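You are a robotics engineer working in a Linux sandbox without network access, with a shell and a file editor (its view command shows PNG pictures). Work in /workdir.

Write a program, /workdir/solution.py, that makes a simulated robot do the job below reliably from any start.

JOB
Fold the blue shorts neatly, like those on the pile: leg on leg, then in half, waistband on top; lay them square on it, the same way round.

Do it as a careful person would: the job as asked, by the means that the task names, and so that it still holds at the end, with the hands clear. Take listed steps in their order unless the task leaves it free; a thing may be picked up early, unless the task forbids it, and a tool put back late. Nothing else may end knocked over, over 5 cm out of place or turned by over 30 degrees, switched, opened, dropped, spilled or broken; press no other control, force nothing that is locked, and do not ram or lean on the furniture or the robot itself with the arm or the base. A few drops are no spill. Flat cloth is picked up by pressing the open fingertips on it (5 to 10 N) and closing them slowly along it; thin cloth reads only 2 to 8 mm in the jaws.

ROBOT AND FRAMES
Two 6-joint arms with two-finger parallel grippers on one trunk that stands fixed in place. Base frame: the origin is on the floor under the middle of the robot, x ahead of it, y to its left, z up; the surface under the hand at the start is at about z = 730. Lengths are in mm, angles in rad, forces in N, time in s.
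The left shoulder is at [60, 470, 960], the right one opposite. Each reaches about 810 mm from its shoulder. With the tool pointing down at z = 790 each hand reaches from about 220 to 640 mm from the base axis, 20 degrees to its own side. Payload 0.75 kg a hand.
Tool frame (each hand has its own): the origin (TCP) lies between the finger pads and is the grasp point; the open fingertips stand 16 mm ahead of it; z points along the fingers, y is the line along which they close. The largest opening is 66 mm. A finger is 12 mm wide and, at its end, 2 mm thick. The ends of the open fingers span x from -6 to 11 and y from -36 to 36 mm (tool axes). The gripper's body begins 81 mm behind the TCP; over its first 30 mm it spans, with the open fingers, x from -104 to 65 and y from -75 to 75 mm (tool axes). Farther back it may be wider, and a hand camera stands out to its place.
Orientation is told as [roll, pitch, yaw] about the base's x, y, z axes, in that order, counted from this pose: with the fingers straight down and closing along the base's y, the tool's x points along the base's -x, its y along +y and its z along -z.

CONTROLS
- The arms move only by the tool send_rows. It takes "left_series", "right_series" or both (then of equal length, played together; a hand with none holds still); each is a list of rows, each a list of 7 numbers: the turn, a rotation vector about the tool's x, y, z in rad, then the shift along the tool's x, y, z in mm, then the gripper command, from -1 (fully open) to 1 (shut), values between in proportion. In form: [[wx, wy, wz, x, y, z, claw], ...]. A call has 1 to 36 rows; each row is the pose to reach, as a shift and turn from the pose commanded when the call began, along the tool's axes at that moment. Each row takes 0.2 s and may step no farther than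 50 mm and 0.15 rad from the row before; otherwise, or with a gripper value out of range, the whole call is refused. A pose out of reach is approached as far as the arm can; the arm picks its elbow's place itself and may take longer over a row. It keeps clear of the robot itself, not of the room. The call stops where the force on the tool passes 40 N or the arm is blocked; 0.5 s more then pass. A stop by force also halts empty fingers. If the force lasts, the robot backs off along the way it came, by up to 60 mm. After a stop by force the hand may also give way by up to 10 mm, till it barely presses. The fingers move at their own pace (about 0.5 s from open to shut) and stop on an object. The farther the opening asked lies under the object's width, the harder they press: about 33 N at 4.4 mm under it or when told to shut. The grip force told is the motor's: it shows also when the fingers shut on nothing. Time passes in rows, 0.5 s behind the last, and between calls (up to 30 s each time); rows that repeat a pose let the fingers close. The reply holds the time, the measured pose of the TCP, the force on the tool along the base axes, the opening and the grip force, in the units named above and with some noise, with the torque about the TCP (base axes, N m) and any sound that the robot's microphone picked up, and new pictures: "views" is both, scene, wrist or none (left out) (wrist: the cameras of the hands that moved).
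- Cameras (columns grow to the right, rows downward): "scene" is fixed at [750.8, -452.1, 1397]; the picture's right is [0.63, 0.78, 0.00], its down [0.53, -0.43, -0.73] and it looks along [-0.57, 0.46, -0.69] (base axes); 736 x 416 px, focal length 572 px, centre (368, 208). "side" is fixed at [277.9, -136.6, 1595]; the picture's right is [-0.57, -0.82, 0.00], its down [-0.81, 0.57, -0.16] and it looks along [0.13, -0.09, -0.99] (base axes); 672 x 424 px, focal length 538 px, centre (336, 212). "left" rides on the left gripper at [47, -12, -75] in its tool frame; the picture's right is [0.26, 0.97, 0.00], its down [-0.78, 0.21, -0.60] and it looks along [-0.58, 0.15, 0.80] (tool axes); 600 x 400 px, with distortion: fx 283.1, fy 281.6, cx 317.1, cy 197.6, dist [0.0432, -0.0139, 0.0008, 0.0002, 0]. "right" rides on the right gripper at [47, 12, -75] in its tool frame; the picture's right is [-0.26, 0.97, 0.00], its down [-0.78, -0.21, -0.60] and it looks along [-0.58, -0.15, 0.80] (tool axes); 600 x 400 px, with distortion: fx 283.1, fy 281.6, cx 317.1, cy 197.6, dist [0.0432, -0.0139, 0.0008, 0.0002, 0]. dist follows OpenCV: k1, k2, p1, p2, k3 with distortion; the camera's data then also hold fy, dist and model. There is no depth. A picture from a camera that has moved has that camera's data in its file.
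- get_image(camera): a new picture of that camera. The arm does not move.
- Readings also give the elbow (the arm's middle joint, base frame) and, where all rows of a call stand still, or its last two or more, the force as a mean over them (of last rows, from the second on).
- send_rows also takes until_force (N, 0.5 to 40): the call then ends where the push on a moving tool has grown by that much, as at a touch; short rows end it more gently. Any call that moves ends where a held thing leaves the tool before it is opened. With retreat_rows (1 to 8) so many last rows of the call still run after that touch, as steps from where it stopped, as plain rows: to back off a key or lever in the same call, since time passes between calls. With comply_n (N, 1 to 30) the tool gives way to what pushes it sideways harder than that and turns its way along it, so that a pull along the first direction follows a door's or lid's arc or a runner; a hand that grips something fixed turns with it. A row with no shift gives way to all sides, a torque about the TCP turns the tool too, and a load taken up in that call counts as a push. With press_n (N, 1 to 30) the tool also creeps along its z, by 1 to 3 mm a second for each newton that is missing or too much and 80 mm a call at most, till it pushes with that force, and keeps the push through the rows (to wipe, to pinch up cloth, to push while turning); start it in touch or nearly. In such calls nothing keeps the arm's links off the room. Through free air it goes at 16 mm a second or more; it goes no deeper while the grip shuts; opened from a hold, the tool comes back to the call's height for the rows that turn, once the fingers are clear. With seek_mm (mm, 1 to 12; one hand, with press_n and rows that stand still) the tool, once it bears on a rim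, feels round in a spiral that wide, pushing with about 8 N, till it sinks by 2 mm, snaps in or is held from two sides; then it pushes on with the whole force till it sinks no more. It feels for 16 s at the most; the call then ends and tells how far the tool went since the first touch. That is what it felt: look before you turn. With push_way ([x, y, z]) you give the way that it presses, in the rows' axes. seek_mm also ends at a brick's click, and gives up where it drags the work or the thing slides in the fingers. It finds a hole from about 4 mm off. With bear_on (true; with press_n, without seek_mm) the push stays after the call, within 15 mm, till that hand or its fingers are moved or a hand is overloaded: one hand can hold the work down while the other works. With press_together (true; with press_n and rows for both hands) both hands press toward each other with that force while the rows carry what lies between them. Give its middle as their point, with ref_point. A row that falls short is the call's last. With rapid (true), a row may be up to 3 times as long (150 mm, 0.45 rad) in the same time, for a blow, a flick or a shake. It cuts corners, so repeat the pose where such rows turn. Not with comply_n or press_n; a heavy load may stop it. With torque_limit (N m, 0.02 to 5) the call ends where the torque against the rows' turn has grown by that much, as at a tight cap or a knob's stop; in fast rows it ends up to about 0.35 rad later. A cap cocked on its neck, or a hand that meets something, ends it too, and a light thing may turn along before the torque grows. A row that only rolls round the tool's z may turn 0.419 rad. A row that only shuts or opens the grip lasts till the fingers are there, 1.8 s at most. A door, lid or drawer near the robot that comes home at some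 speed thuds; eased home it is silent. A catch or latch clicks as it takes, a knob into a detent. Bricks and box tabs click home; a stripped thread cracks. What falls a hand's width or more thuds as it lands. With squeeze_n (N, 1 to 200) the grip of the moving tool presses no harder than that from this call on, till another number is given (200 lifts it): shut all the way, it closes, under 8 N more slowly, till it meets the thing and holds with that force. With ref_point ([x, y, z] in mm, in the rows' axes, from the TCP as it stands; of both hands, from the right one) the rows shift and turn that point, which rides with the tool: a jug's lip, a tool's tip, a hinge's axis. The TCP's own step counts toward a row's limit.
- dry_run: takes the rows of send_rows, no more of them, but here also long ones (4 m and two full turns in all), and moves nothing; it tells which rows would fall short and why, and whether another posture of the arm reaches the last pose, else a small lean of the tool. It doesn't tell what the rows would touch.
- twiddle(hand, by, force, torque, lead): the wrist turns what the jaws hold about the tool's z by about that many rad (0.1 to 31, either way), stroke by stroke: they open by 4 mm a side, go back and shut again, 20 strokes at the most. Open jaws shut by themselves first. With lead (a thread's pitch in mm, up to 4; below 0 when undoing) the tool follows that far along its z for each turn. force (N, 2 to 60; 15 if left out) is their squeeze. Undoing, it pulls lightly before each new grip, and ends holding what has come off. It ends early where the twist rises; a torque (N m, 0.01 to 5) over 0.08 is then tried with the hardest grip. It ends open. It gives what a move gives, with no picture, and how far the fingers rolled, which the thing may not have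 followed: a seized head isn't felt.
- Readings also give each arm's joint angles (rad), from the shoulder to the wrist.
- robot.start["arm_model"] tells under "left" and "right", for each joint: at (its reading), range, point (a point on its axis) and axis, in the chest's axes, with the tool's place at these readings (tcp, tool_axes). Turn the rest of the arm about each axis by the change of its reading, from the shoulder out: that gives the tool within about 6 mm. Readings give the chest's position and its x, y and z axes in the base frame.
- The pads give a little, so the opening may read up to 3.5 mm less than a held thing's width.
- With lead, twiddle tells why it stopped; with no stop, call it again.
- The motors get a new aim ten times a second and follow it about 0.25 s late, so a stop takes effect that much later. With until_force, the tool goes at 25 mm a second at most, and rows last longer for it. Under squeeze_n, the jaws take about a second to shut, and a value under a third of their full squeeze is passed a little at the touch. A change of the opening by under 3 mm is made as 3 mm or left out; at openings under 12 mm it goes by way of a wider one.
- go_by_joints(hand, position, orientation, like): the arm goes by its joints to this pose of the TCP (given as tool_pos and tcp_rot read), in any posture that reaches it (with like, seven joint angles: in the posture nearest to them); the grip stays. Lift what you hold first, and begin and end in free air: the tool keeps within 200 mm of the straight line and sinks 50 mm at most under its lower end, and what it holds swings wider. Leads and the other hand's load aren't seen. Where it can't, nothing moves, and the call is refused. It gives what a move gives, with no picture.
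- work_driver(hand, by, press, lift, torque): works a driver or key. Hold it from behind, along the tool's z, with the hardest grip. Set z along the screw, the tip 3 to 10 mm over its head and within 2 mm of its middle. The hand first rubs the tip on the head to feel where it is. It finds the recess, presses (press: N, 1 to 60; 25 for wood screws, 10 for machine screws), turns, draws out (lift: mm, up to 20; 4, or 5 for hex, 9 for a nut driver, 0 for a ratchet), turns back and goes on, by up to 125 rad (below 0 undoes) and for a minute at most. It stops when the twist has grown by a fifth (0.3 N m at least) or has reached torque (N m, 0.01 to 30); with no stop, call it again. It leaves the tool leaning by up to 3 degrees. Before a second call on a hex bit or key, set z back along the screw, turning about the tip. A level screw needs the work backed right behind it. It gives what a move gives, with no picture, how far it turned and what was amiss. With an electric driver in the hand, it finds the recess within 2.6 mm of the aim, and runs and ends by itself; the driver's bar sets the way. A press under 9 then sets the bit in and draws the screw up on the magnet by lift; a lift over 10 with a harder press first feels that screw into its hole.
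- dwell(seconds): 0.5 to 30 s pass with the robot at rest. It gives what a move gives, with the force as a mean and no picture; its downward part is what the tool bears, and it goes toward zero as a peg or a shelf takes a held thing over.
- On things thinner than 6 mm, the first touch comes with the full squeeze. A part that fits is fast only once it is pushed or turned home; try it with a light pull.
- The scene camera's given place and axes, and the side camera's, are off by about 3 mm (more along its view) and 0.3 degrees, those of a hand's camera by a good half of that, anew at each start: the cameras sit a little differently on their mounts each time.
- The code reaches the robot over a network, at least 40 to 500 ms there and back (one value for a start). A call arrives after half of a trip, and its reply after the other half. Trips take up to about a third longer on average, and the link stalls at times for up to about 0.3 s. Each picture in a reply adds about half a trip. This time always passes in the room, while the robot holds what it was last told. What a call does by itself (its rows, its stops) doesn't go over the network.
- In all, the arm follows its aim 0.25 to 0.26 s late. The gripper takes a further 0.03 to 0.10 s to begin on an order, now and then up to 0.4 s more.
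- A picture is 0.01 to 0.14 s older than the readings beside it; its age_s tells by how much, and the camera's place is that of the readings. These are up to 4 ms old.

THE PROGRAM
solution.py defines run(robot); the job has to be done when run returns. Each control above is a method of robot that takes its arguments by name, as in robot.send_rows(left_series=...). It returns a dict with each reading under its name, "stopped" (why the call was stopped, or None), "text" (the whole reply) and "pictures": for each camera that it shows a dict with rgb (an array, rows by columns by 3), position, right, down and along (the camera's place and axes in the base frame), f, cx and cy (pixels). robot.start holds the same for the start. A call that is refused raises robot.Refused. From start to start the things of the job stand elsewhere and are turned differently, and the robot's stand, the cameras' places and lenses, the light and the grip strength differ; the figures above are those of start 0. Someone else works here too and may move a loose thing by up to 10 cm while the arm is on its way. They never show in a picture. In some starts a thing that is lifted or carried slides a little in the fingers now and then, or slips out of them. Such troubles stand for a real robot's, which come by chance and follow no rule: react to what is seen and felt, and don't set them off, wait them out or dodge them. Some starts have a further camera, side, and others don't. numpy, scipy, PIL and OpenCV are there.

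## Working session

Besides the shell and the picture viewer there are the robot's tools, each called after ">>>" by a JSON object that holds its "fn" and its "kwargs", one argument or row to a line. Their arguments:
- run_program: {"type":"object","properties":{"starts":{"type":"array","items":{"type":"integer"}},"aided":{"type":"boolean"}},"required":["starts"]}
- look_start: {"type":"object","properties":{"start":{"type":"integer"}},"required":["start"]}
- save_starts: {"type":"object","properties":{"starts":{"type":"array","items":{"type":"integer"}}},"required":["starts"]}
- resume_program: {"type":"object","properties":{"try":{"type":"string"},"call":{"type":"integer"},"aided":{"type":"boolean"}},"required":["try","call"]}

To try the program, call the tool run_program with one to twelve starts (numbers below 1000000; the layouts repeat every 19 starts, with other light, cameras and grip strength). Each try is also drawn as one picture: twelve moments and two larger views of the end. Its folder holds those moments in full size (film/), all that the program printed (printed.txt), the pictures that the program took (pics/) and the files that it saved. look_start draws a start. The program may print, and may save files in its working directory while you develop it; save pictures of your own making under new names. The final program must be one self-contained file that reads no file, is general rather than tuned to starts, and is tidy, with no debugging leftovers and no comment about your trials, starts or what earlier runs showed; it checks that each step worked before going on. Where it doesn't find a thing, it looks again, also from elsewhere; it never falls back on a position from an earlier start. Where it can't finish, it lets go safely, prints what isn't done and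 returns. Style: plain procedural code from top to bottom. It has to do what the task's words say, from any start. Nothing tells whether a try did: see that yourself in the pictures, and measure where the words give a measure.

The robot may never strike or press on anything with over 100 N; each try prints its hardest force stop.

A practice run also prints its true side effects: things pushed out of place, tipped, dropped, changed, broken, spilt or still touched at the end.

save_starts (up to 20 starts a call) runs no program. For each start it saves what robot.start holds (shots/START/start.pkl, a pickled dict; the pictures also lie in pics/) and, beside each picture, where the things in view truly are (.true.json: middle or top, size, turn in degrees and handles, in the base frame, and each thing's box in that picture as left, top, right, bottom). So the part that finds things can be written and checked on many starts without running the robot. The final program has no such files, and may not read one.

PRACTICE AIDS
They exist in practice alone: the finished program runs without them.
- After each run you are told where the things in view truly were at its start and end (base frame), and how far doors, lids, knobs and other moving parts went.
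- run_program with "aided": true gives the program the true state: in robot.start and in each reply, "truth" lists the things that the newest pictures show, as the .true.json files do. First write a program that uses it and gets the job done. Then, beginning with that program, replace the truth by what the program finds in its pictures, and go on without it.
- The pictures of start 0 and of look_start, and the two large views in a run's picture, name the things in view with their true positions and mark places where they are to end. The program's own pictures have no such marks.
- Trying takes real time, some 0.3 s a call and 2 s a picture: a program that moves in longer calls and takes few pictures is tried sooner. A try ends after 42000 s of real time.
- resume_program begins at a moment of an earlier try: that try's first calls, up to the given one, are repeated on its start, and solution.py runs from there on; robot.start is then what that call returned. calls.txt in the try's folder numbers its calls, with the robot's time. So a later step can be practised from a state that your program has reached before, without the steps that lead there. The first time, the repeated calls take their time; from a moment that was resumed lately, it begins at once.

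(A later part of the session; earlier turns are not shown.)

```bash
cd /workdir; cat dev/motion.py dev/dbg.py
```

```text
# ---------------------------------------------------------------- moving

def pointing(yaw, tilt=0.0, toward=0.0):
    """Tool axes with the fingers closing across the direction yaw, and tilted from straight down towards a direction."""
    return turn(tilt * at_height(unit(toward - np.pi / 2), 0)) @ turn([0, 0, yaw]) @ FINGERS_DOWN


def bearing(hand, point):
    return np.arctan2(point[1] - SHOULDER[hand][1], point[0] - SHOULDER[hand][0])


def spare_reach(hand, tip, tool):
    wrist = tip - 216 * tool[:, 2] - SHOULDER[hand]
    out, up = np.hypot(wrist[0], wrist[1]), wrist[2]
    if np.arctan2(up, out) > 0.152:
        return 604 - np.hypot(out, up)
    return 300 - np.hypot(max(out - 302.4, 0), up - 46.3)


def leaning(hand, tip, yaw, level=False, least=0.0):
    """The most upright tool that reaches the point and clears the robot; with level, both fingertips stay at one height."""
    toward, tilts = bearing(hand, tip), np.arange(least, 0.8 if level else 1.25, 0.01)
    if tip[0] < 255 and tip[2] < 880:
        toward, tilts = np.pi, np.array([min((255 - tip[0]) / 105, 0.6)])
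    if level:
        toward = yaw if np.cos(toward - yaw) > 0 else yaw + np.pi
    tools = [pointing(yaw, tilt, toward) for tilt in tilts]
    return tools[np.argmax([min(spare_reach(hand, tip, tool), 14) for tool in tools])]


def take_bearings(hand):
    """Starts the hand's plan afresh from where it stands."""
    (tip, tool), (true_tip, true_tool) = reading(hand, state["reply"]), where(hand)
    state["aim"][hand] = (tip, tool)
    state["plan"][hand] = (true_tip, true_tool, state["plan"][hand][2])
    state["trim"][hand] = (tip - true_tip, tool @ true_tool.T)


def play(robot, paths, views=None, **options):
    """Runs rows of (fingertip place, tool axes, opening) for each hand."""
    count = max(len(path) for path in paths.values())
    paths = {hand: path + path[-1:] * (count - len(path)) for hand, path in paths.items()}
    for first in range(0, count, 36):
        series = {}
        for hand, path in paths.items():
            (tip0, tool0), (shift, rotation) = state["aim"][hand], state["trim"][hand]
            series[hand + "_series"] = []
            for row in path[first:first + 36]:
                tip, tool = row[0] + shift, rotation @ row[1]
                step = tool0.T @ (tip - TIP * tool[:, 2] - tip0 + TIP * tool0[:, 2])
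                series[hand + "_series"].append(np.r_[turn_vector(tool0.T @ tool), step, np.clip(1 - row[2] / 33, -1, 1)].tolist())
                state["aim"][hand], state["plan"][hand] = (tip, tool), row
        if views and first + 36 >= count:
            series["views"] = views
        reply = state["reply"] = robot.send_rows(**series, **options)
        note(list(paths))
        if reply["stopped"] or "out of reach" in reply["text"]:
            for hand in paths:
                take_bearings(hand)
            raise Failed("a move ended early: " + (reply["stopped"] or "out of reach"))


def move(robot, ways, step=45.0, hold=0, **options):
    """Leads the hands together through their waypoints; None in a waypoint keeps that part as it is."""
    paths = {hand: [state["plan"][hand]] for hand in ways}
    for index in range(max(len(way) for way in ways.values())):
        legs = {}
        for hand, way in ways.items():
            start = paths[hand][-1]
            goal = [old if new is None else new for old, new in zip(start, (*way[min(index, len(way) - 1)], None, None))]
            legs[hand] = (start, goal[0] - start[0], turn_vector(goal[1] @ start[1].T), goal[2] - start[2])
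        count = int(np.ceil(max(max(np.linalg.norm(shift) / step, np.linalg.norm(spin) / 0.14, 1) for _, shift, spin, _ in legs.values())))
        for hand, (start, shift, spin, widen) in legs.items():
            paths[hand] += [(start[0] + share * shift, turn(share * spin) @ start[1], start[2] + share * widen) for share in np.arange(1, count + 1) / count]
    return play(robot, {hand: path[1:] + path[-1:] * hold for hand, path in paths.items()}, **options)


def settle(robot, hands, tolerance=2.5, views=None):
    """Trims the commands until the hands truly stand where they were sent."""
    for attempt in range(2):
        off = False
        for hand in hands:
            (tip, tool), (goal_tip, goal_tool, _), (shift, rotation) = where(hand), state["plan"][hand], state["trim"][hand]
            miss, twist = goal_tip - tip, turn_vector(goal_tool @ tool.T)
            off |= np.hypot(miss[0], miss[1]) > tolerance or abs(miss[2]) > 2.5 * tolerance or np.linalg.norm(twist) > 0.006 * tolerance
            state["trim"][hand] = (shift + np.clip(miss * [0.9, 0.9, 0.7], -20, 20), turn(np.clip(twist, -0.07, 0.07)) @ rotation) if off else (shift, rotation)
        if not off and (attempt or not views):
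            return
        play(robot, {hand: [state["plan"][hand]] * 2 for hand in hands}, views=views)


def carry(robot, ways, step=35.0, least=0.0, **options):
    """Moves through waypoints of (fingertip place, yaw), leaning the tools no more than their reach needs."""
    return move(robot, {hand: [(tip, leaning(hand, tip, yaw, least=least)) for tip, yaw in way] for hand, way in ways.items()}, step, **options)


def hover(robot, grips, z, height=18.0, least=0.0, views=None):
    """Brings the open hands over their grips of (place, yaw, opening, dip). The finger on the side that dip points to stands that much lower."""
    ways = {}
    for hand, (place, yaw, opening, dip) in grips.items():
        tool = turn(np.cross([0, 0, 1], at_height(dip, 0)) / opening) @ leaning(hand, at_height(place, z), yaw, True, least)
        ways[hand] = [(at_height(place, z + height) - 45 * tool[:, 2], tool, opening), (at_height(place, z + height),)]
    move(robot, ways, hold=1)
    settle(robot, list(grips), views=views)


def pinch(robot, hand, z, force, place=None, views=None):
    """Presses the open fingertips on the cloth under the hand and shuts them. Tells the thickness held."""
    tip, tool, opening = state["plan"][hand]
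    tip = at_height(tip if place is None else place, z + 4)
    move(robot, {hand: [(tip,)]}, hold=1)
    way = (state["aim"][hand][1].T @ [0, 0, -1]).tolist()
    play(robot, {hand: [(tip, tool, opening)] * 4}, press_n=force, push_way=way, views=views and "wrist")
    play(robot, {hand: [(tip, tool, 0.0)]}, press_n=force, push_way=way, views=views)
    sunk = at_height((0, 0), where(hand)[0][2] - 6 - tip[2])
    state["aim"][hand] = (state["aim"][hand][0] + sunk, state["aim"][hand][1])
    state["plan"][hand] = (tip + sunk, tool, 0.0)
    return state["reply"][hand + "_grip_width"]


def release(robot, hands, opening=30.0, views=None):
    """Opens the fingers while they rise."""
    plans = {hand: state["plan"][hand] for hand in hands}
    play(robot, {hand: [(tip + [0, 0, up], tool, opening) for up in (2, 4, 6, 20, 50, 85)] for hand, (tip, tool, _) in plans.items()}, views=views)


# ---------------------------------------------------------------- looking

def fixed_shots(robot):
    return [(camera, robot.get_image(camera=camera)) for camera in state["cameras"] if camera not in HANDS]


def hand_shots(robot, posts):
    """Takes the open hands to posts of (fingertip place, yaw, tilt) and has each take a picture."""
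    move(robot, {hand: [(np.array(tip, float), pointing(yaw, tilt, bearing(hand, tip)), 66.0)] for hand, (tip, yaw, tilt) in posts.items()}, hold=2, views="wrist")
    return [(hand, state["reply"]) for hand in posts if hand in state["reply"].get("pictures", {})]


def both(tip, yaw, tilt):
    """A post for the left hand, and its mirror image for the right."""
    return {LEFT: (tip, yaw, tilt), RIGHT: ((tip[0], -tip[1], tip[2]), -yaw, tilt)}


def begin(robot):
    start = robot.start
    state.update(reply=start, model=start["arm_model"], cameras=list(start["pictures"]), aim={}, trim={}, plan={hand: (None, None, 66.0) for hand in HANDS})
    state["error"] = {camera: np.zeros(len(ARM_DOUBT if camera in HANDS else MOUNT_DOUBT)) for camera in state["cameras"]}
    for hand in HANDS:
        take_bearings(hand)


def survey(robot):
    """Looks the table over from several sides, calibrates the arms and cameras, and finds the spread shorts and the pile."""
    shots = []
    for post in (((340, 190, 980), -0.3, 0.0), ((560, 230, 980), -2.0, 0.3), ((430, 250, 1100), -1.2, 0.0), ((290, 430, 1100), -0.6, -0.2)):
        shots += hand_shots(robot, both(*post))
    shots += fixed_shots(robot)
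    state["cast"] = {camera: colour_cast([reply["pictures"][camera] for name, reply in shots if name == camera]) for camera in state["cameras"]}
    views = [make_view(*shot) for shot in shots]
    shorts = search(views, "blue", SPREAD, TABLE + 3, np.arange(-0.6, 0.61, 0.04))
    state["error"], shorts, misfit = calibrate(views, shorts)
    for hand in HANDS:
        take_bearings(hand)
    pile = refine(edge_points(views, "red", 749), FOLDED, search(views, "red", FOLDED, 749, np.arange(-0.6, 0.61, 0.04)))
    P("survey", shorts * [1, 1, 57.3], misfit, "pile", world(pile, [139, -158.5]), pile[2] * 57.3)
    return shorts, pile


import time, pickle, sys
DBG = {"n": 0, "t0": time.time()}
np.set_printoptions(suppress=True, precision=1, linewidth=200)
def P(*a):
    with open("log.txt", "a") as f: print(*a, file=f)
def note(hands):
    r = state["reply"]; DBG["n"] += 1
    tag = [f for f in (sys._getframe(k).f_code.co_name for k in (2, 3, 4)) if f not in ("move", "carry")][0]
    s = f"[{DBG['n']}] {tag} t={r['t']:.1f} real={time.time()-DBG['t0']:.0f}" + (f" STOP={r['stopped']}" if r["stopped"] else "")
    for h in hands:
        p, R = where(h); c = state["plan"][h]
        s += f" | {h[0]} {p.round().astype(int)} d={(p-c[0]).round().astype(int)} tilt={np.degrees(np.arccos(-R[2,2])):.0f} roll={np.degrees(R[2,1]):.1f} Fz={r[h+'_force'][2]} w={r[h+'_grip_width']}/{r[h+'_gripper_force']:.0f}"
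    for t in (r.get("truth") or []):
        if t.get("name") == "blue shorts":
            k = f"{np.array(t['own_corners']).astype(int).tolist()} neck {np.array(t['neck']).astype(int)} top {t['top_z']}"
            if k != DBG.get("T"): s += "\n      T " + k
            DBG["T"] = k
    ex = " | ".join(l for l in r["text"].split("\n") if not l.startswith(("left_", "right_", "chest", "t:")) and "joints allow" not in l)
    if ex: s += "\n      TEXT " + ex[:400]
    P(s)
def snap(robot, cam="side"):
    DBG["n"] += 1; return robot.get_image(camera=cam)
def truth():
    return np.array([t for t in state['reply']['truth'] if t['name'] == 'blue shorts'][0]['own_corners'])[:, :2]
def keep(name, **k):
    P("KEEP", name, "after call", DBG["n"])
    pickle.dump(({a: b for a, b in state.items() if a != "reply"}, k, DBG["n"]), open(name + ".pkl", "wb"))
def restore(robot, blob):
    s, k, DBG["n"] = pickle.loads(blob); state.update(s); state["reply"] = robot.start; return k
_fs = fixed_shots
def fixed_shots(robot):
    r = _fs(robot); DBG["n"] += len(r); return r
KEY = {KEYS}
def which(robot): return KEY.get(tuple(round(v) for v in robot.start["left_tool_pos"]), -1)
```

```bash
cd /workdir; cat dev/f2.py dev/e6.py; cat dev/mock.py
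```

```text
def look(robot, *posts):
    shots = [shot for post in posts for shot in hand_shots(robot, post)]
    return [make_view(*shot) for shot in shots + fixed_shots(robot)]


def centred(x, y, angle):
    return np.r_[np.array([x, y]) - 240 * unit(angle), angle]


def between(first, last, share):
    middle = world(first, (240, 0)) * (1 - share) + world(last, (240, 0)) * share
    return centred(*middle, first[2] + share * (last[2] - first[2]))


def slide(robot, poses, spots, yaws, up=10):
    carry(robot, {hand: [(at_height(world(pose, spot), TABLE + up), pose[2] + yaws[hand]) for pose in poses] for hand, spot in spots.items()}, 28, hold=1, views="both"); snap(robot)


def edge_grip(pose, spot, outward, yaw, opening=44.0, dip=2.0):
    """spot lies on the edge; the outer finger lands 9 mm beside it."""
    way = unit(pose[2] + outward)
    return world(pose, spot) - (opening / 2 - 9) * way, pose[2] + yaw, opening, dip * way


def turn_cw(robot, shorts, spot, two):
    goal = centred(405, 20, np.radians(-97))
    yaws = {LEFT: 0.0, RIGHT: 0.35}
    hover(robot, {LEFT: edge_grip(shorts, (28, 315), np.pi / 2, 0), RIGHT: (world(shorts, spot), shorts[2] + yaws[RIGHT], 36.0, np.zeros(2))}, TABLE + 2)
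    pinch(robot, RIGHT, TABLE + 2, 7); pinch(robot, LEFT, TABLE + 2, 7, views="wrist")
    spots = {LEFT: np.array([28, 298.0]), RIGHT: np.array(spot, float)}
    slide(robot, [between(shorts, goal, s) for s in np.linspace(0, 0.55, 8)], spots, yaws)
    if two:
        release(robot, [RIGHT]); mid = between(shorts, goal, 0.55)
        c = truth(); d = c[3] - c[2]; a = np.arctan2(d[1], d[0]) - np.pi / 2; now = np.r_[(c[2] + c[3]) / 2 - 480 * unit(a), a]
        spots[RIGHT] = np.array([462.0, two]); yaws[RIGHT] = np.pi / 2
        hover(robot, {RIGHT: edge_grip(now, (478, two), 0, np.pi / 2)}, TABLE + 2); pinch(robot, RIGHT, TABLE + 2, 7)
    slide(robot, [between(shorts, goal, s) for s in np.linspace(0.55, 1, 7)], spots, yaws)
    release(robot, [RIGHT])
    views = look(robot, {RIGHT: ((400, -330, 1000), 1.2, -0.1)})
    c = truth(); d = c[3] - c[2]; a = np.arctan2(d[1], d[0]) - np.pi / 2; now = np.r_[c[3] - 479 * unit(a) - 197 * unit(a + np.pi / 2), a]
    P("turned", now * [1, 1, 57.3], goal * [1, 1, 57.3]); keep("turned", shorts=now)
    hover(robot, {RIGHT: edge_grip(now, (458, 198), np.pi / 2, np.pi)}, TABLE + 2); pinch(robot, RIGHT, TABLE + 2, 7, views="wrist")
    return centred(540, 20, goal[2]), (LEFT, RIGHT)


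def turn_ccw(robot, shorts):
    goal = centred(575, 0, np.radians(88))
    spots = {LEFT: np.array([370, 225.0]), RIGHT: np.array([40, -170.0])}; yaws = {LEFT: -0.45, RIGHT: 0.0}
    hover(robot, {hand: (world(shorts, spots[hand]), shorts[2] + yaws[hand], 36.0, np.zeros(2)) for hand in HANDS}, TABLE + 2)
    pinch(robot, RIGHT, TABLE + 2, 7); pinch(robot, LEFT, TABLE + 2, 7)
    mid = centred(world(shorts, (240, 0))[0] + 30, 40, np.radians(44))
    slide(robot, [between(shorts, mid, s) for s in np.linspace(0, 1, 7)], spots, yaws)
    slide(robot, [between(mid, goal, s) for s in np.linspace(0, 1, 7)], spots, yaws)
    release(robot, HANDS); look(robot, both((330, 400, 1050), -0.9, -0.1))
    c = truth(); d = c[3] - c[0]; a = np.arctan2(d[1], d[0]) + np.arctan2(119, 480)
    hem, waist = np.r_[c[0], a], np.r_[c[3], a]; keep("turned")
    hover(robot, {RIGHT: edge_grip(hem, (28, -2), np.pi / 2, 0), LEFT: edge_grip(waist, (-22, 0), np.pi / 2, -np.pi)}, TABLE + 2)
    pinch(robot, RIGHT, TABLE + 2, 7); pinch(robot, LEFT, TABLE + 2, 7)
    return centred(350, 0, np.radians(85)), (RIGHT, LEFT)


def fold_over(robot, goal, hands):
    hem_hand, waist_hand = hands
    side = -np.sign(goal[2]) * np.pi

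    def go(pose, *stations, hold=1):
        carry(robot, {hem_hand: [(at_height(world(pose, (28, s[0])), TABLE + s[1]), pose[2]) for s in stations],
                      waist_hand: [(at_height(world(pose, (458, s[2])), TABLE + s[3]), pose[2] + side) for s in stations]}, 28, hold=hold, views="both"); snap(robot)

    def bottom():
        c = truth(); d = c[2] - c[1]; a = np.arctan2(d[1], d[0]) - np.arctan2(119, 480)
        pose = np.r_[(c[1] + 317 * unit(a + np.pi / 2) + c[2] - 480 * unit(a) + 197 * unit(a + np.pi / 2)) / 2, a]
        P("bottom", pose * [1, 1, 57.3], np.linalg.norm(d)); return pose

    go(goal, (175, 215, 122, 112) if hem_hand == LEFT else (130, 290, 90, 180))
    go(bottom(), (0, 285, 0, 170), hold=2)
    go(bottom(), (-120, 255, -70, 150), (-230, 150, -138, 95), (-275, 70, -165, 55), hold=2)
    pose = bottom(); keep("landing", pose=pose)
    go(pose, (-292, 14, -172, 14)); settle(robot, HANDS)
    release(robot, HANDS, 30)
    views = look(robot, both((300, 330, 1080), -0.8, -0.15))
    found = search(views, "blue", HALVED, TABLE + 4, pose[2] + np.arange(-0.4, 0.41, 0.04))
    halved = refine(edge_points(views, "blue", TABLE + 4), HALVED, found)
    P("halved", found * [1, 1, 57.3], halved * [1, 1, 57.3])
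    return halved


def trail(grip, angle, path, held):
    """The angles that the folded shorts take when their held point is drawn along the path."""
    angles = []
    for point in path:
        arm, step = (held - [116, -143]) @ axes(angle), point - grip
        angle, grip = angle + (arm[0] * step[1] - arm[1] * step[0]) / (arm @ arm + 108 ** 2), point
        angles.append(angle)
    return np.array(angles)


def fold_half(robot, halved, pile, across, force):
    yaws = {LEFT: -np.pi / 2, RIGHT: np.pi / 2 if halved[2] < 0 else -np.pi / 2}
    grips = {LEFT: (world(halved, (202, -22)), halved[2] + yaws[LEFT], 54.0, np.zeros(2)), RIGHT: (world(halved, (202, -266)), halved[2] + yaws[RIGHT], 54.0, np.zeros(2))}
    if across:
        yaws[RIGHT] = 0.0
        grips[RIGHT] = edge_grip(halved, (205, -288), -np.pi / 2, yaws[RIGHT], 56.0, 4.0)
    for hand in (RIGHT, LEFT):
        hover(robot, {hand: grips[hand]}, TABLE + 5); pinch(robot, hand, TABLE + 5, force, views="wrist")
    span = np.linalg.norm(where(LEFT)[0] - where(RIGHT)[0]); first = (where(LEFT)[0] + where(RIGHT)[0])[:2] / 2

    def go(*stations):
        carry(robot, {hand: [(at_height(middle + sign * span / 2 * unit(angle + np.pi / 2), TABLE + up), angle + yaws[hand]) for middle, angle, up in stations] for hand, sign in ((LEFT, 1), (RIGHT, -1))}, 30, hold=1, views="both"); snap(robot)

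    way = np.radians(35); last = np.array([295.0, -175.0]) - span / 2 * unit(way + np.pi / 2); top = last + 300 * unit(way)
    go((first, halved[2], 120))
    go((first, halved[2], 330), *[(first + s * (top - first), halved[2] + s * (way - halved[2]), 330) for s in np.linspace(0, 1, 7)[1:]])
    go((top - 10 * unit(way), way, 265), (top - 90 * unit(way), way, 190))
    go((top - 200 * unit(way), way, 100), (last, way, 48))
    tip = state["plan"][LEFT][0]; carry(robot, {LEFT: [(at_height(tip, TABLE + 22), way + yaws[LEFT])]}, hold=1)
    release(robot, [LEFT], 40); look(robot, {LEFT: ((350, 60, 1060), -1.4, 0.3)})
    keep("draped", way=way, yaws=yaws, pile=pile)
    held = np.array([20.0, -266]); start, end = where(RIGHT)[0][:2], world(pile, held + [0, -4])
    shares = np.linspace(0, 1, 31)[1:, None]; side = np.array([start[1] - end[1], end[0] - start[0]])
    paths = [start + shares * (end - start) + bow * 4 * shares * (1 - shares) * side for bow in np.arange(-0.5, 0.5, 0.01)]
    path = min(paths, key=lambda p: abs(trail(start, way, p, held)[-1] - pile[2])); angles = trail(start, way, path, held)
    for part in np.split(np.arange(30), 3):
        carry(robot, {RIGHT: [(at_height(path[i], TABLE + 52), angles[i] + yaws[RIGHT]) for i in part[1::2]]}, 35, hold=1, views="both"); snap(robot); snap(robot, LEFT)
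        P("predicted", np.degrees(angles[part[-1]]))
    release(robot, [RIGHT], 40); look(robot, {RIGHT: ((pile[0] + 20, pile[1] - 100, 1100), 0.0, -0.1)})


def run(robot):
    k = which(robot); begin(robot)
    shorts, pile = survey(robot)
    spot, two, across, force = {0: ((380, -130), 0, 0, 10), 4: ((400, -60), 0, 1, 10), 3: ((370, -225), -60, 0, 14), 15: ((300, -140), 0, 1, 8), 1: ((370, -225), 60, 0, 7), 12: (None, 0, 0, 10)}[k]
    goal, hands = turn_cw(robot, shorts, spot, two) if spot else turn_ccw(robot, shorts)
    halved = fold_over(robot, goal, hands)
    keep("halved", halved=halved, pile=pile)
    fold_half(robot, halved, pile, across, force)
# kinematic stand-in: checks row limits, reach and exceptions only
import sys, pickle, numpy as np, importlib.util, os
os.chdir('/tmp'); open('log.txt','w')
sp=importlib.util.spec_from_file_location('s','/workdir/solution.py'); S=importlib.util.module_from_spec(sp); sp.loader.exec_module(S)
from scipy.spatial.transform import Rotation as R
SEEN=set(); np.seterr(all='ignore')
class Bot:
    class Refused(Exception): pass
    def __init__(s,k):
        s.start=pickle.load(open(f'/workdir/shots/{k}/start.pkl','rb')); s.r=dict(s.start); s.t=0
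        s.p={h:(np.array(s.start[h+'_tool_pos']),R.from_euler('xyz',s.start[h+'_tcp_rot']).as_matrix()@S.FINGERS_DOWN) for h in S.HANDS}
    def get_image(s,camera): return {'pictures':s.start['pictures']}
    def send_rows(s,views=None,**k):
        r=dict(s.r)
        for h in S.HANDS:
            rows=k.get(h+'_series')
            if not rows: continue
            assert len(rows)<=36; p,Q=s.p[h]; prev=np.zeros(7)
            for w in np.array(rows):
                assert np.linalg.norm(w[3:6]-prev[3:6])<=50,(h,w,prev); assert (R.from_rotvec(w[:3])*R.from_rotvec(prev[:3]).inv()).magnitude()<=.15,(h,w,prev); prev=w
                p2,Q2=p+Q@w[3:6],Q@R.from_rotvec(w[:3]).as_matrix(); tip=p2+16*Q2[:,2]; m=S.spare_reach(h,tip,Q2)
                yaw=(np.arctan2(-Q2[1,0],-Q2[0,0])-S.bearing(h,tip)+np.pi)%(2*np.pi)-np.pi
                if m<3 or abs(yaw)>2.85: (S.DBG['n'],h) in SEEN or SEEN.add((S.DBG['n'],h)) or print('  reach',h,tip.round(),round(m),round(yaw,2),'call',S.DBG['n']+1)
            s.p[h]=(p2,Q2); r[h+'_tool_pos']=p2.tolist(); r[h+'_tcp_rot']=R.from_matrix(Q2@S.FINGERS_DOWN).as_euler('xyz').tolist(); r[h+'_grip_width']=max(3,33*(1-w[6])); n=len(rows)
        s.t+=0.2*n+0.9; r['t']=s.t; s.r=r; return r
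def fake(S,k):
    import json
    T=[t for t in json.load(open(f'/workdir/shots/{k}/pics/000_side.true.json'))['things'] if t['name']=='blue shorts'][0]; c=np.array(T['own_corners'])[:,:2]
    cur={'p':np.r_[(c[0]+c[1])/2,0]}
    def survey(robot): S.state['cast']={c:(0,0) for c in S.state['cameras']}; return cur['p'],np.array([260.,min(-305,cur['p'][1]-370),0])
    S.survey=survey; S.look=lambda robot,*p:[S.hand_shots(robot,q) for q in p]; S.edge_points=lambda *a:0
    def refine(pts,o,pose,*a,**k): cur['p']=pose; return pose
    S.refine=refine; S.search=lambda *a:np.array({**S.BASE,**S.VARIANTS[k]}['spot'],float)
    S.truth=lambda:S.world(cur['p'],[(0,317),(0,-317),(480,-197),(480,197)])
k=int(sys.argv[1]); fake(S,k); b=Bot(k); S.run(b); print(k,'ok',round(b.t),S.DBG['n'])
```

View /workdir/start0/pics/000_side.png

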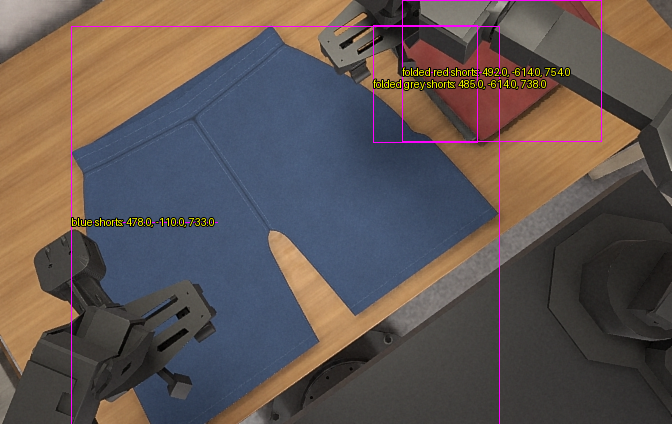

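View /workdir/start0/pics/000_scene.png

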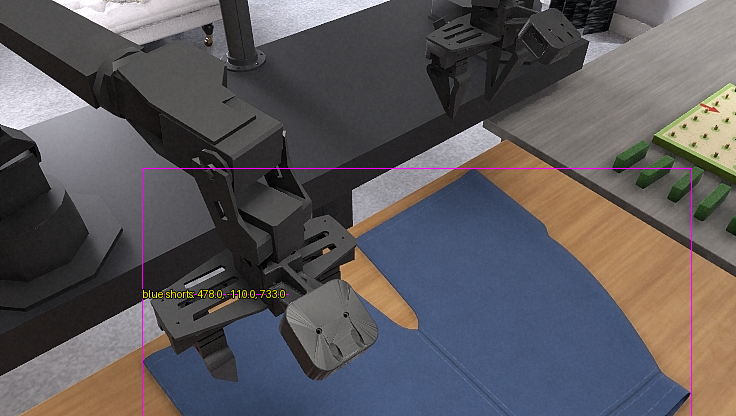

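```bash
cd /workdir; ls runs/010_start0 runs/010_start0/pics | head -100; cat runs/010_start0/log.txt | cut -c1-230 | head -120; cat dev/sheet.py
```

```text
runs/010_start0:
calls.txt
film
film.png
halved.pkl
landing.pkl
log.txt
pics
printed.txt
solution.py
turned.pkl

runs/010_start0/pics:
000_left.json
000_left.png
000_right.json
000_right.png
000_scene.json
000_scene.png
000_side.json
000_side.png
001_left.json
001_left.png
001_right.json
001_right.png
002_left.json
002_left.png
002_right.json
002_right.png
004_left.json
004_left.png
004_right.json
004_right.png
005_left.json
005_left.png
005_right.json
005_right.png
007_scene.json
007_scene.png
008_side.json
008_side.png
019_left.json
019_left.png
020_left.json
020_left.png
021_left.json
021_left.png
021_right.json
021_right.png
021_scene.json
021_scene.png
022_side.json
022_side.png
023_left.json
023_left.png
023_right.json
023_right.png
023_scene.json
023_scene.png
024_side.json
024_side.png
026_right.json
026_right.png
028_scene.json
028_scene.png
029_side.json
029_side.png
035_right.json
035_right.png
036_right.json
036_right.png
038_left.json
038_left.png
038_right.json
038_right.png
038_scene.json
038_scene.png
039_side.json
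039_side.png
040_left.json
040_left.png
040_right.json
040_right.png
040_scene.json
040_scene.png
041_side.json
041_side.png
042_left.json
042_left.png
042_right.json
042_right.png
042_scene.json
042_scene.png
043_side.json
043_side.png
044_left.json
044_left.png
044_right.json
044_right.png
044_scene.json
[1] play t=2.1 real=8 | l [340 191 972] d=[ 0  1 -8] tilt=1 roll=0.1 Fz=0.4 w=65.9/0 | r [ 341 -188  972] d=[ 1  2 -8] tilt=1 roll=-0.9 Fz=-2.4 w=65.9/0
      T [[240, 207, 736], [240, -427, 736], [720, -308, 737], [719, 85, 740]] neck [ 720 -110  732] top 748.0
[2] play t=6.2 real=24 | l [556 229 982] d=[-4 -1  2] tilt=17 roll=17.0 Fz=-2.0 w=65.9/0 | r [ 558 -229  982] d=[-2  1  2] tilt=17 roll=-16.9 Fz=-4.0 w=65.9/0
[3] play t=9.2 real=35 | l [ 434  249 1088] d=[  4  -1 -12] tilt=1 roll=-1.2 Fz=-4.1 w=65.9/0 | r [ 431 -252 1091] d=[ 1 -2 -9] tilt=2 roll=0.7 Fz=-4.4 w=65.9/0
[4] play t=11.9 real=46 | l [ 295  430 1096] d=[ 5  0 -4] tilt=12 roll=-5.8 Fz=2.3 w=65.9/0 | r [ 295 -430 1099] d=[ 5  0 -1] tilt=11 roll=4.8 Fz=2.6 w=65.9/0
survey [ 243.6 -112.4    0.1] 0.5687883849647051 pile [ 494.8 -614.7] 4.566461411020719
[7] play t=19.8 real=74 | l [269 192 756] d=[-2  2  6] tilt=3 roll=-3.3 Fz=2.5 w=42.8/0 | r [ 613 -241  747] d=[-11   1  -3] tilt=7 roll=0.4 Fz=2.7 w=36.0/0
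[8] play t=21.1 real=78 | l [272 187 752] d=[ 0 -2  2] tilt=3 roll=-3.1 Fz=1.5 w=42.8/0 | r [ 623 -239  750] d=[-1  3  0] tilt=8 roll=0.1 Fz=2.5 w=36.0/0
[9] play t=22.3 real=83 | l [272 187 752] d=[ 1 -2  2] tilt=3 roll=-3.1 Fz=1.8 w=42.8/0 | r [ 623 -240  750] d=[0 2 0] tilt=8 roll=0.0 Fz=1.4 w=36.0/0
[10] play t=23.6 real=86 | r [ 623 -241  737] d=[-1  1  1] tilt=7 roll=0.0 Fz=2.1 w=36.0/0
[11] play t=25.2 real=111 | r [ 624 -241  729] d=[ 1  1 -7] tilt=8 roll=0.0 Fz=7.1 w=36.0/0
      T [[240, 207, 735], [242, -427, 735], [720, -308, 736], [719, 85, 740]] neck [ 720 -110  732] top 748.0
[12] play t=31.0 real=435 | r [ 629 -240  730] d=[ 5  2 -6] tilt=9 roll=-0.1 Fz=8.4 w=5.4/4
      T [[245, 202, 735], [252, -429, 733], [711, -305, 734], [720, 79, 741]] neck [ 720 -115  732] top 748.0
[13] play t=32.2 real=499 | l [272 188 737] d=[ 0 -2  1] tilt=3 roll=-2.7 Fz=3.1 w=42.8/0
[14] play t=33.9 real=547 | l [272 187 732] d=[ 1 -3 -4] tilt=3 roll=-2.9 Fz=22.0 w=43.6/2
      T [[245, 201, 734], [252, -429, 733], [711, -305, 734], [720, 79, 741]] neck [ 720 -115  732] top 748.0
[15] play t=35.8 real=617 | l [274 183 733] d=[ 3 -7 -3] tilt=4 roll=-3.5 Fz=9.7 w=3.2/33
      T [[255, 185, 734], [252, -429, 733], [711, -305, 734], [720, 79, 741]] neck [ 720 -115  732] top 749.0
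[16] play t=40.0 real=772 | l [551 304 747] d=[-2 -5  7] tilt=1 roll=0.5 Fz=1.8 w=2.5/33 | r [ 424 -232  731] d=[ 4 -2 -9] tilt=1 roll=0.5 Fz=0.7 w=2.9/33
      T [[537, 317, 747], [195, -186, 607], [421, -337, 735], [728, -106, 741]] neck [ 578 -229  732] top 774.0
[18] play t=44.8 real=908 | l [726 192 758] d=[-1 -2 18] tilt=48 roll=41.0 Fz=2.8 w=2.5/32 | r [ 263 -105  735] d=[ 4 -2 -5] tilt=2 roll=1.9 Fz=2.0 w=2.9/33
      T [[721, 207, 754], [210, 124, 566], [186, -180, 734], [567, -229, 741]] neck [ 374 -212  732] top 775.0
[20] play t=47.7 real=998 | r [ 258 -108  805] d=[ -1  -5 -20] tilt=1 roll=0.5 Fz=-4.7 w=29.9/0
      T [[720, 207, 753], [210, 124, 566], [183, -185, 729], [567, -229, 741]] neck [ 375 -212  732] top 763.0
[21] play t=52.8 real=1104 | r [ 404 -331  990] d=[  4  -1 -10] tilt=7 roll=4.4 Fz=-4.6 w=65.9/0
      T [[720, 207, 751], [209, 124, 566], [183, -185, 728], [567, -229, 741]] neck [ 375 -212  732] top 762.0
turned [425.8 269.3 -96.5] [434.2 258.2 -97. ]
KEEP turned after call 23
[24] play t=56.7 real=1176 | r [ 558 -208  743] d=[ 1 -1 -7] tilt=2 roll=2.4 Fz=2.6 w=43.9/0
      T [[719, 207, 750], [209, 124, 566], [183, -185, 728], [567, -229, 741]] neck [ 375 -212  732] top 762.0
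[25] play t=57.9 real=1201 | r [ 558 -207  743] d=[ 1  0 -7] tilt=2 roll=2.3 Fz=0.0 w=43.9/0
[26] play t=59.1 real=1229 | r [ 556 -206  743] d=[-1  1 -7] tilt=3 roll=2.9 Fz=-1.4 w=43.9/0
[27] play t=60.4 real=1249 | r [ 558 -206  740] d=[0 1 4] tilt=2 roll=2.3 Fz=0.7 w=43.9/0
      T [[719, 207, 749], [209, 124, 566], [183, -185, 728], [567, -229, 741]] neck [ 375 -212  732] top 762.0
[28] play t=62.0 real=1272 | r [ 558 -205  730] d=[ 1  2 -6] tilt=2 roll=2.2 Fz=3.2 w=43.9/0
      T [[719, 207, 749], [209, 124, 566], [183, -185, 728], [566, -229, 740]] neck [ 375 -212  732] top 762.0
[29] play t=64.1 real=1319 | r [ 560 -204  729] d=[ 2  3 -7] tilt=2 roll=2.0 Fz=9.9 w=2.9/33
      T [[719, 207, 749], [209, 124, 567], [188, -190, 733], [557, -225, 739]] neck [ 377 -212  732] top 764.0
[30] play t=67.0 real=1406 | l [737 204 921] d=[ -2  -6 -24] tilt=43 roll=37.8 Fz=-4.5 w=2.5/34 | r [ 624 -209  812] d=[-10   2 -30] tilt=11 roll=-8.5 Fz=-4.4 w=2.9/33
      T [[733, 219, 919], [186, 162, 659], [281, -205, 737], [620, -231, 820]] neck [ 466 -218  732] top 930.0
bottom [488.  221.1 -89.4] 379.09629383574827
[32] play t=71.3 real=1536 | l [ 489  191 1001] d=[  0  -3 -14] tilt=2 roll=-1.7 Fz=-4.5 w=2.5/33 | r [ 492 -236  881] d=[ -1   1 -19] tilt=1 roll=1.1 Fz=-1.8 w=2.9/33
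      T [[485, 205, 1002], [186, 165, 664], [278, -205, 736], [490, -256, 890]] neck [ 462 -224  732] top 1017.0
bottom [488.8 220.2 -90. ] 381.26631112648806
[34] play t=76.4 real=1670 | l [213 188 802] d=[-1 -4  2] tilt=22 roll=-21.1 Fz=0.8 w=2.5/33 | r [ 330 -236  787] d=[6 2 2] tilt=2 roll=-0.9 Fz=2.6 w=2.9/33
      T [[209, 201, 803], [187, 166, 664], [277, -205, 735], [329, -257, 794]] neck [ 462 -225  731] top 817.0
bottom [490.2 219.2 -90.3] 381.7603960601466
KEEP landing after call 35
[36] play t=79.1 real=1773 | l [197 192 746] d=[-1  0  2] tilt=30 roll=-29.0 Fz=3.2 w=2.5/33 | r [ 322 -236  745] d=[6 2 1] tilt=2 roll=-0.7 Fz=2.8 w=2.9/33
      T [[193, 205, 746], [184, 166, 665], [277, -205, 735], [321, -256, 752]] neck [ 462 -225  731] top 770.0
[38] play t=81.3 real=1835 | l [199 192 743] d=[ 1 -1 -1] tilt=31 roll=-29.4 Fz=2.5 w=2.5/34 | r [ 315 -238  743] d=[-1  0 -1] tilt=0 roll=-0.3 Fz=1.8 w=2.9/33
      T [[195, 205, 744], [184, 166, 665], [274, -204, 734], [313, -258, 751]] neck [ 460 -229  731] top 770.0
[39] play t=83.3 real=1904 | l [195 194 814] d=[ -4   2 -15] tilt=32 roll=-30.5 Fz=-5.5 w=30.2/0 | r [ 309 -243  819] d=[ -7  -5 -10] tilt=2 roll=1.0 Fz=-3.5 w=29.5/0
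      T [[180, 199, 707], [193, 166, 662], [274, -204, 733], [301, -257, 749]] neck [ 460 -228  731] top 770.0
[40] play t=85.9 real=1933 | l [ 294  326 1071] d=[-6 -4 -9] tilt=10 roll=-3.3 Fz=-3.5 w=65.9/0 | r [ 302 -331 1071] d=[ 2 -1 -9] tilt=11 roll=0.9 Fz=-5.1 w=65.9/0
      T [[180, 199, 707], [190, 166, 662], [274, -204, 732], [301, -257, 749]] neck [ 460 -228  731] top 770.0
halved [452.1 236.5 -85.7] [454.7 235.3 -86.4]
KEEP halved after call 42
[43] play t=90.8 real=1957 | r [199  12 740] d=[ -3  -5 -13] tilt=27 roll=-1.2 Fz=1.8 w=52.9/0
      T [[180, 199, 707], [191, 166, 662], [274, -204, 732], [301, -257, 749]] neck [ 460 -228  731] top 770.0
[44] play t=92.1 real=2001 | r [196  15 746] d=[-6 -2 -7] tilt=29 roll=-0.7 Fz=1.5 w=52.9/0
      T [[180, 199, 707], [190, 166, 662], [274, -204, 732], [301, -257, 749]] neck [ 460 -228  731] top 770.0
[45] play t=93.3 real=2021 | r [201  18 752] d=[-1  1 -1] tilt=29 roll=0.0 Fz=2.6 w=52.9/0
[46] play t=94.6 real=2041 | r [202  16 738] d=[ 0 -1 -1] tilt=30 roll=-0.2 Fz=2.4 w=52.9/0
      T [[180, 199, 707], [191, 166, 662], [274, -204, 732], [301, -257, 749]] neck [ 460 -228  731] top 770.0
[47] play t=96.2 real=2082 | r [201  17 726] d=[ -1   0 -13] tilt=30 roll=-0.1 Fz=7.2 w=53.3/1
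      T [[181, 199, 700], [201, 168, 660], [274, -204, 732], [295, -256, 742]] neck [ 460 -228  731] top 769.0
[48] play t=98.4 real=2134 | r [198  21 723] d=[ -4   4 -16] tilt=30 roll=0.6 Fz=10.3 w=8.6/33
      T [[175, 188, 689], [201, 165, 659], [267, -200, 731], [271, -241, 741]] neck [ 458 -228  737] top 767.0
[49] play t=102.8 real=2247 | l [439  43 814] d=[-7 11 61] tilt=0 roll=0.1 Fz=0.4 w=54.0/0
      T [[176, 188, 689], [202, 166, 659], [267, -200, 731], [271, -240, 741]] neck [ 457 -228  738] top 767.0
      TEXT left hand out of reach, approached as far as the arm can: row 17 (row 17: the arm would meet the other arm; short by 17.0 mm and 0.087 rad)
[50] play t=103.9 real=2267 | l [439  43 814] d=[ 0  0 75] tilt=0 roll=0.1 Fz=-0.7 w=54.0/0
      T [[176, 188, 689], [202, 166, 659], [267, -200, 731], [270, -240, 741]] neck [ 457 -228  738] top 767.0
      TEXT left hand out of reach, approached as far as the arm can: row 1 (row 1: the arm would meet the other arm; short by 37.0 mm and 0.0 rad)
import sys, cv2, numpy as np, os
out=sys.argv[1]; cols=int(sys.argv[2]); W=int(sys.argv[3]); ims=[]
for f in sys.argv[4:]:
    im=cv2.imread(f)
    H=int(W*0.64); s=min(W/im.shape[1],H/im.shape[0])
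    im=cv2.resize(im,None,fx=s,fy=s,interpolation=cv2.INTER_AREA if s<1 else cv2.INTER_CUBIC)
    c=np.zeros((H,W,3),'u1'); c[:im.shape[0],:im.shape[1]]=im[:H,:W]
    cv2.putText(c,os.path.basename(f)[:-4],(5,18),0,0.6,(0,255,255),2); ims.append(c)
while len(ims)%cols: ims.append(np.zeros_like(ims[0]))
cv2.imwrite(out,np.vstack([np.hstack(ims[k:k+cols]) for k in range(0,len(ims),cols)]))
```

```bash
cd /workdir; python dev/sheet.py pics/s.png 3 640 runs/010_start0/pics/0{22,24,29,39,41,43,45}_side.png runs/010_start0/pics/05[0-4]_side.png runs/010_start0/pics/05[0-4]_scene.png; ls runs/010_start0/pics | tail -30; for d in runs/01[02]_*; do echo $d $(grep -o 't=[0-9.]* real=[0-9]*' $d/log.txt | tail -1); done
```

```text
041_side.json
041_side.png
042_left.json
042_left.png
042_right.json
042_right.png
042_scene.json
042_scene.png
043_side.json
043_side.png
044_left.json
044_left.png
044_right.json
044_right.png
044_scene.json
044_scene.png
045_side.json
045_side.png
048_left.json
048_left.png
048_right.json
048_right.png
050_scene.json
050_scene.png
051_side.json
051_side.png
057_right.json
057_right.png
058_right.json
058_right.png
runs/010_start0 t=103.9 real=2267
runs/010_start1 t=94.2 real=2160
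runs/010_start12 t=49.1 real=844
runs/010_start15 t=79.8 real=1498
runs/010_start3 t=85.7 real=1908
runs/010_start4 t=86.9 real=1643
runs/012_start0 t=149.5 real=8111
runs/012_start1 t=57.4 real=2892
runs/012_start15 t=137.7 real=7938
runs/012_start3 t=113.6 real=7930
runs/012_start4 t=145.4 real=8062
runs/012_start8 t=106.5 real=7619
```

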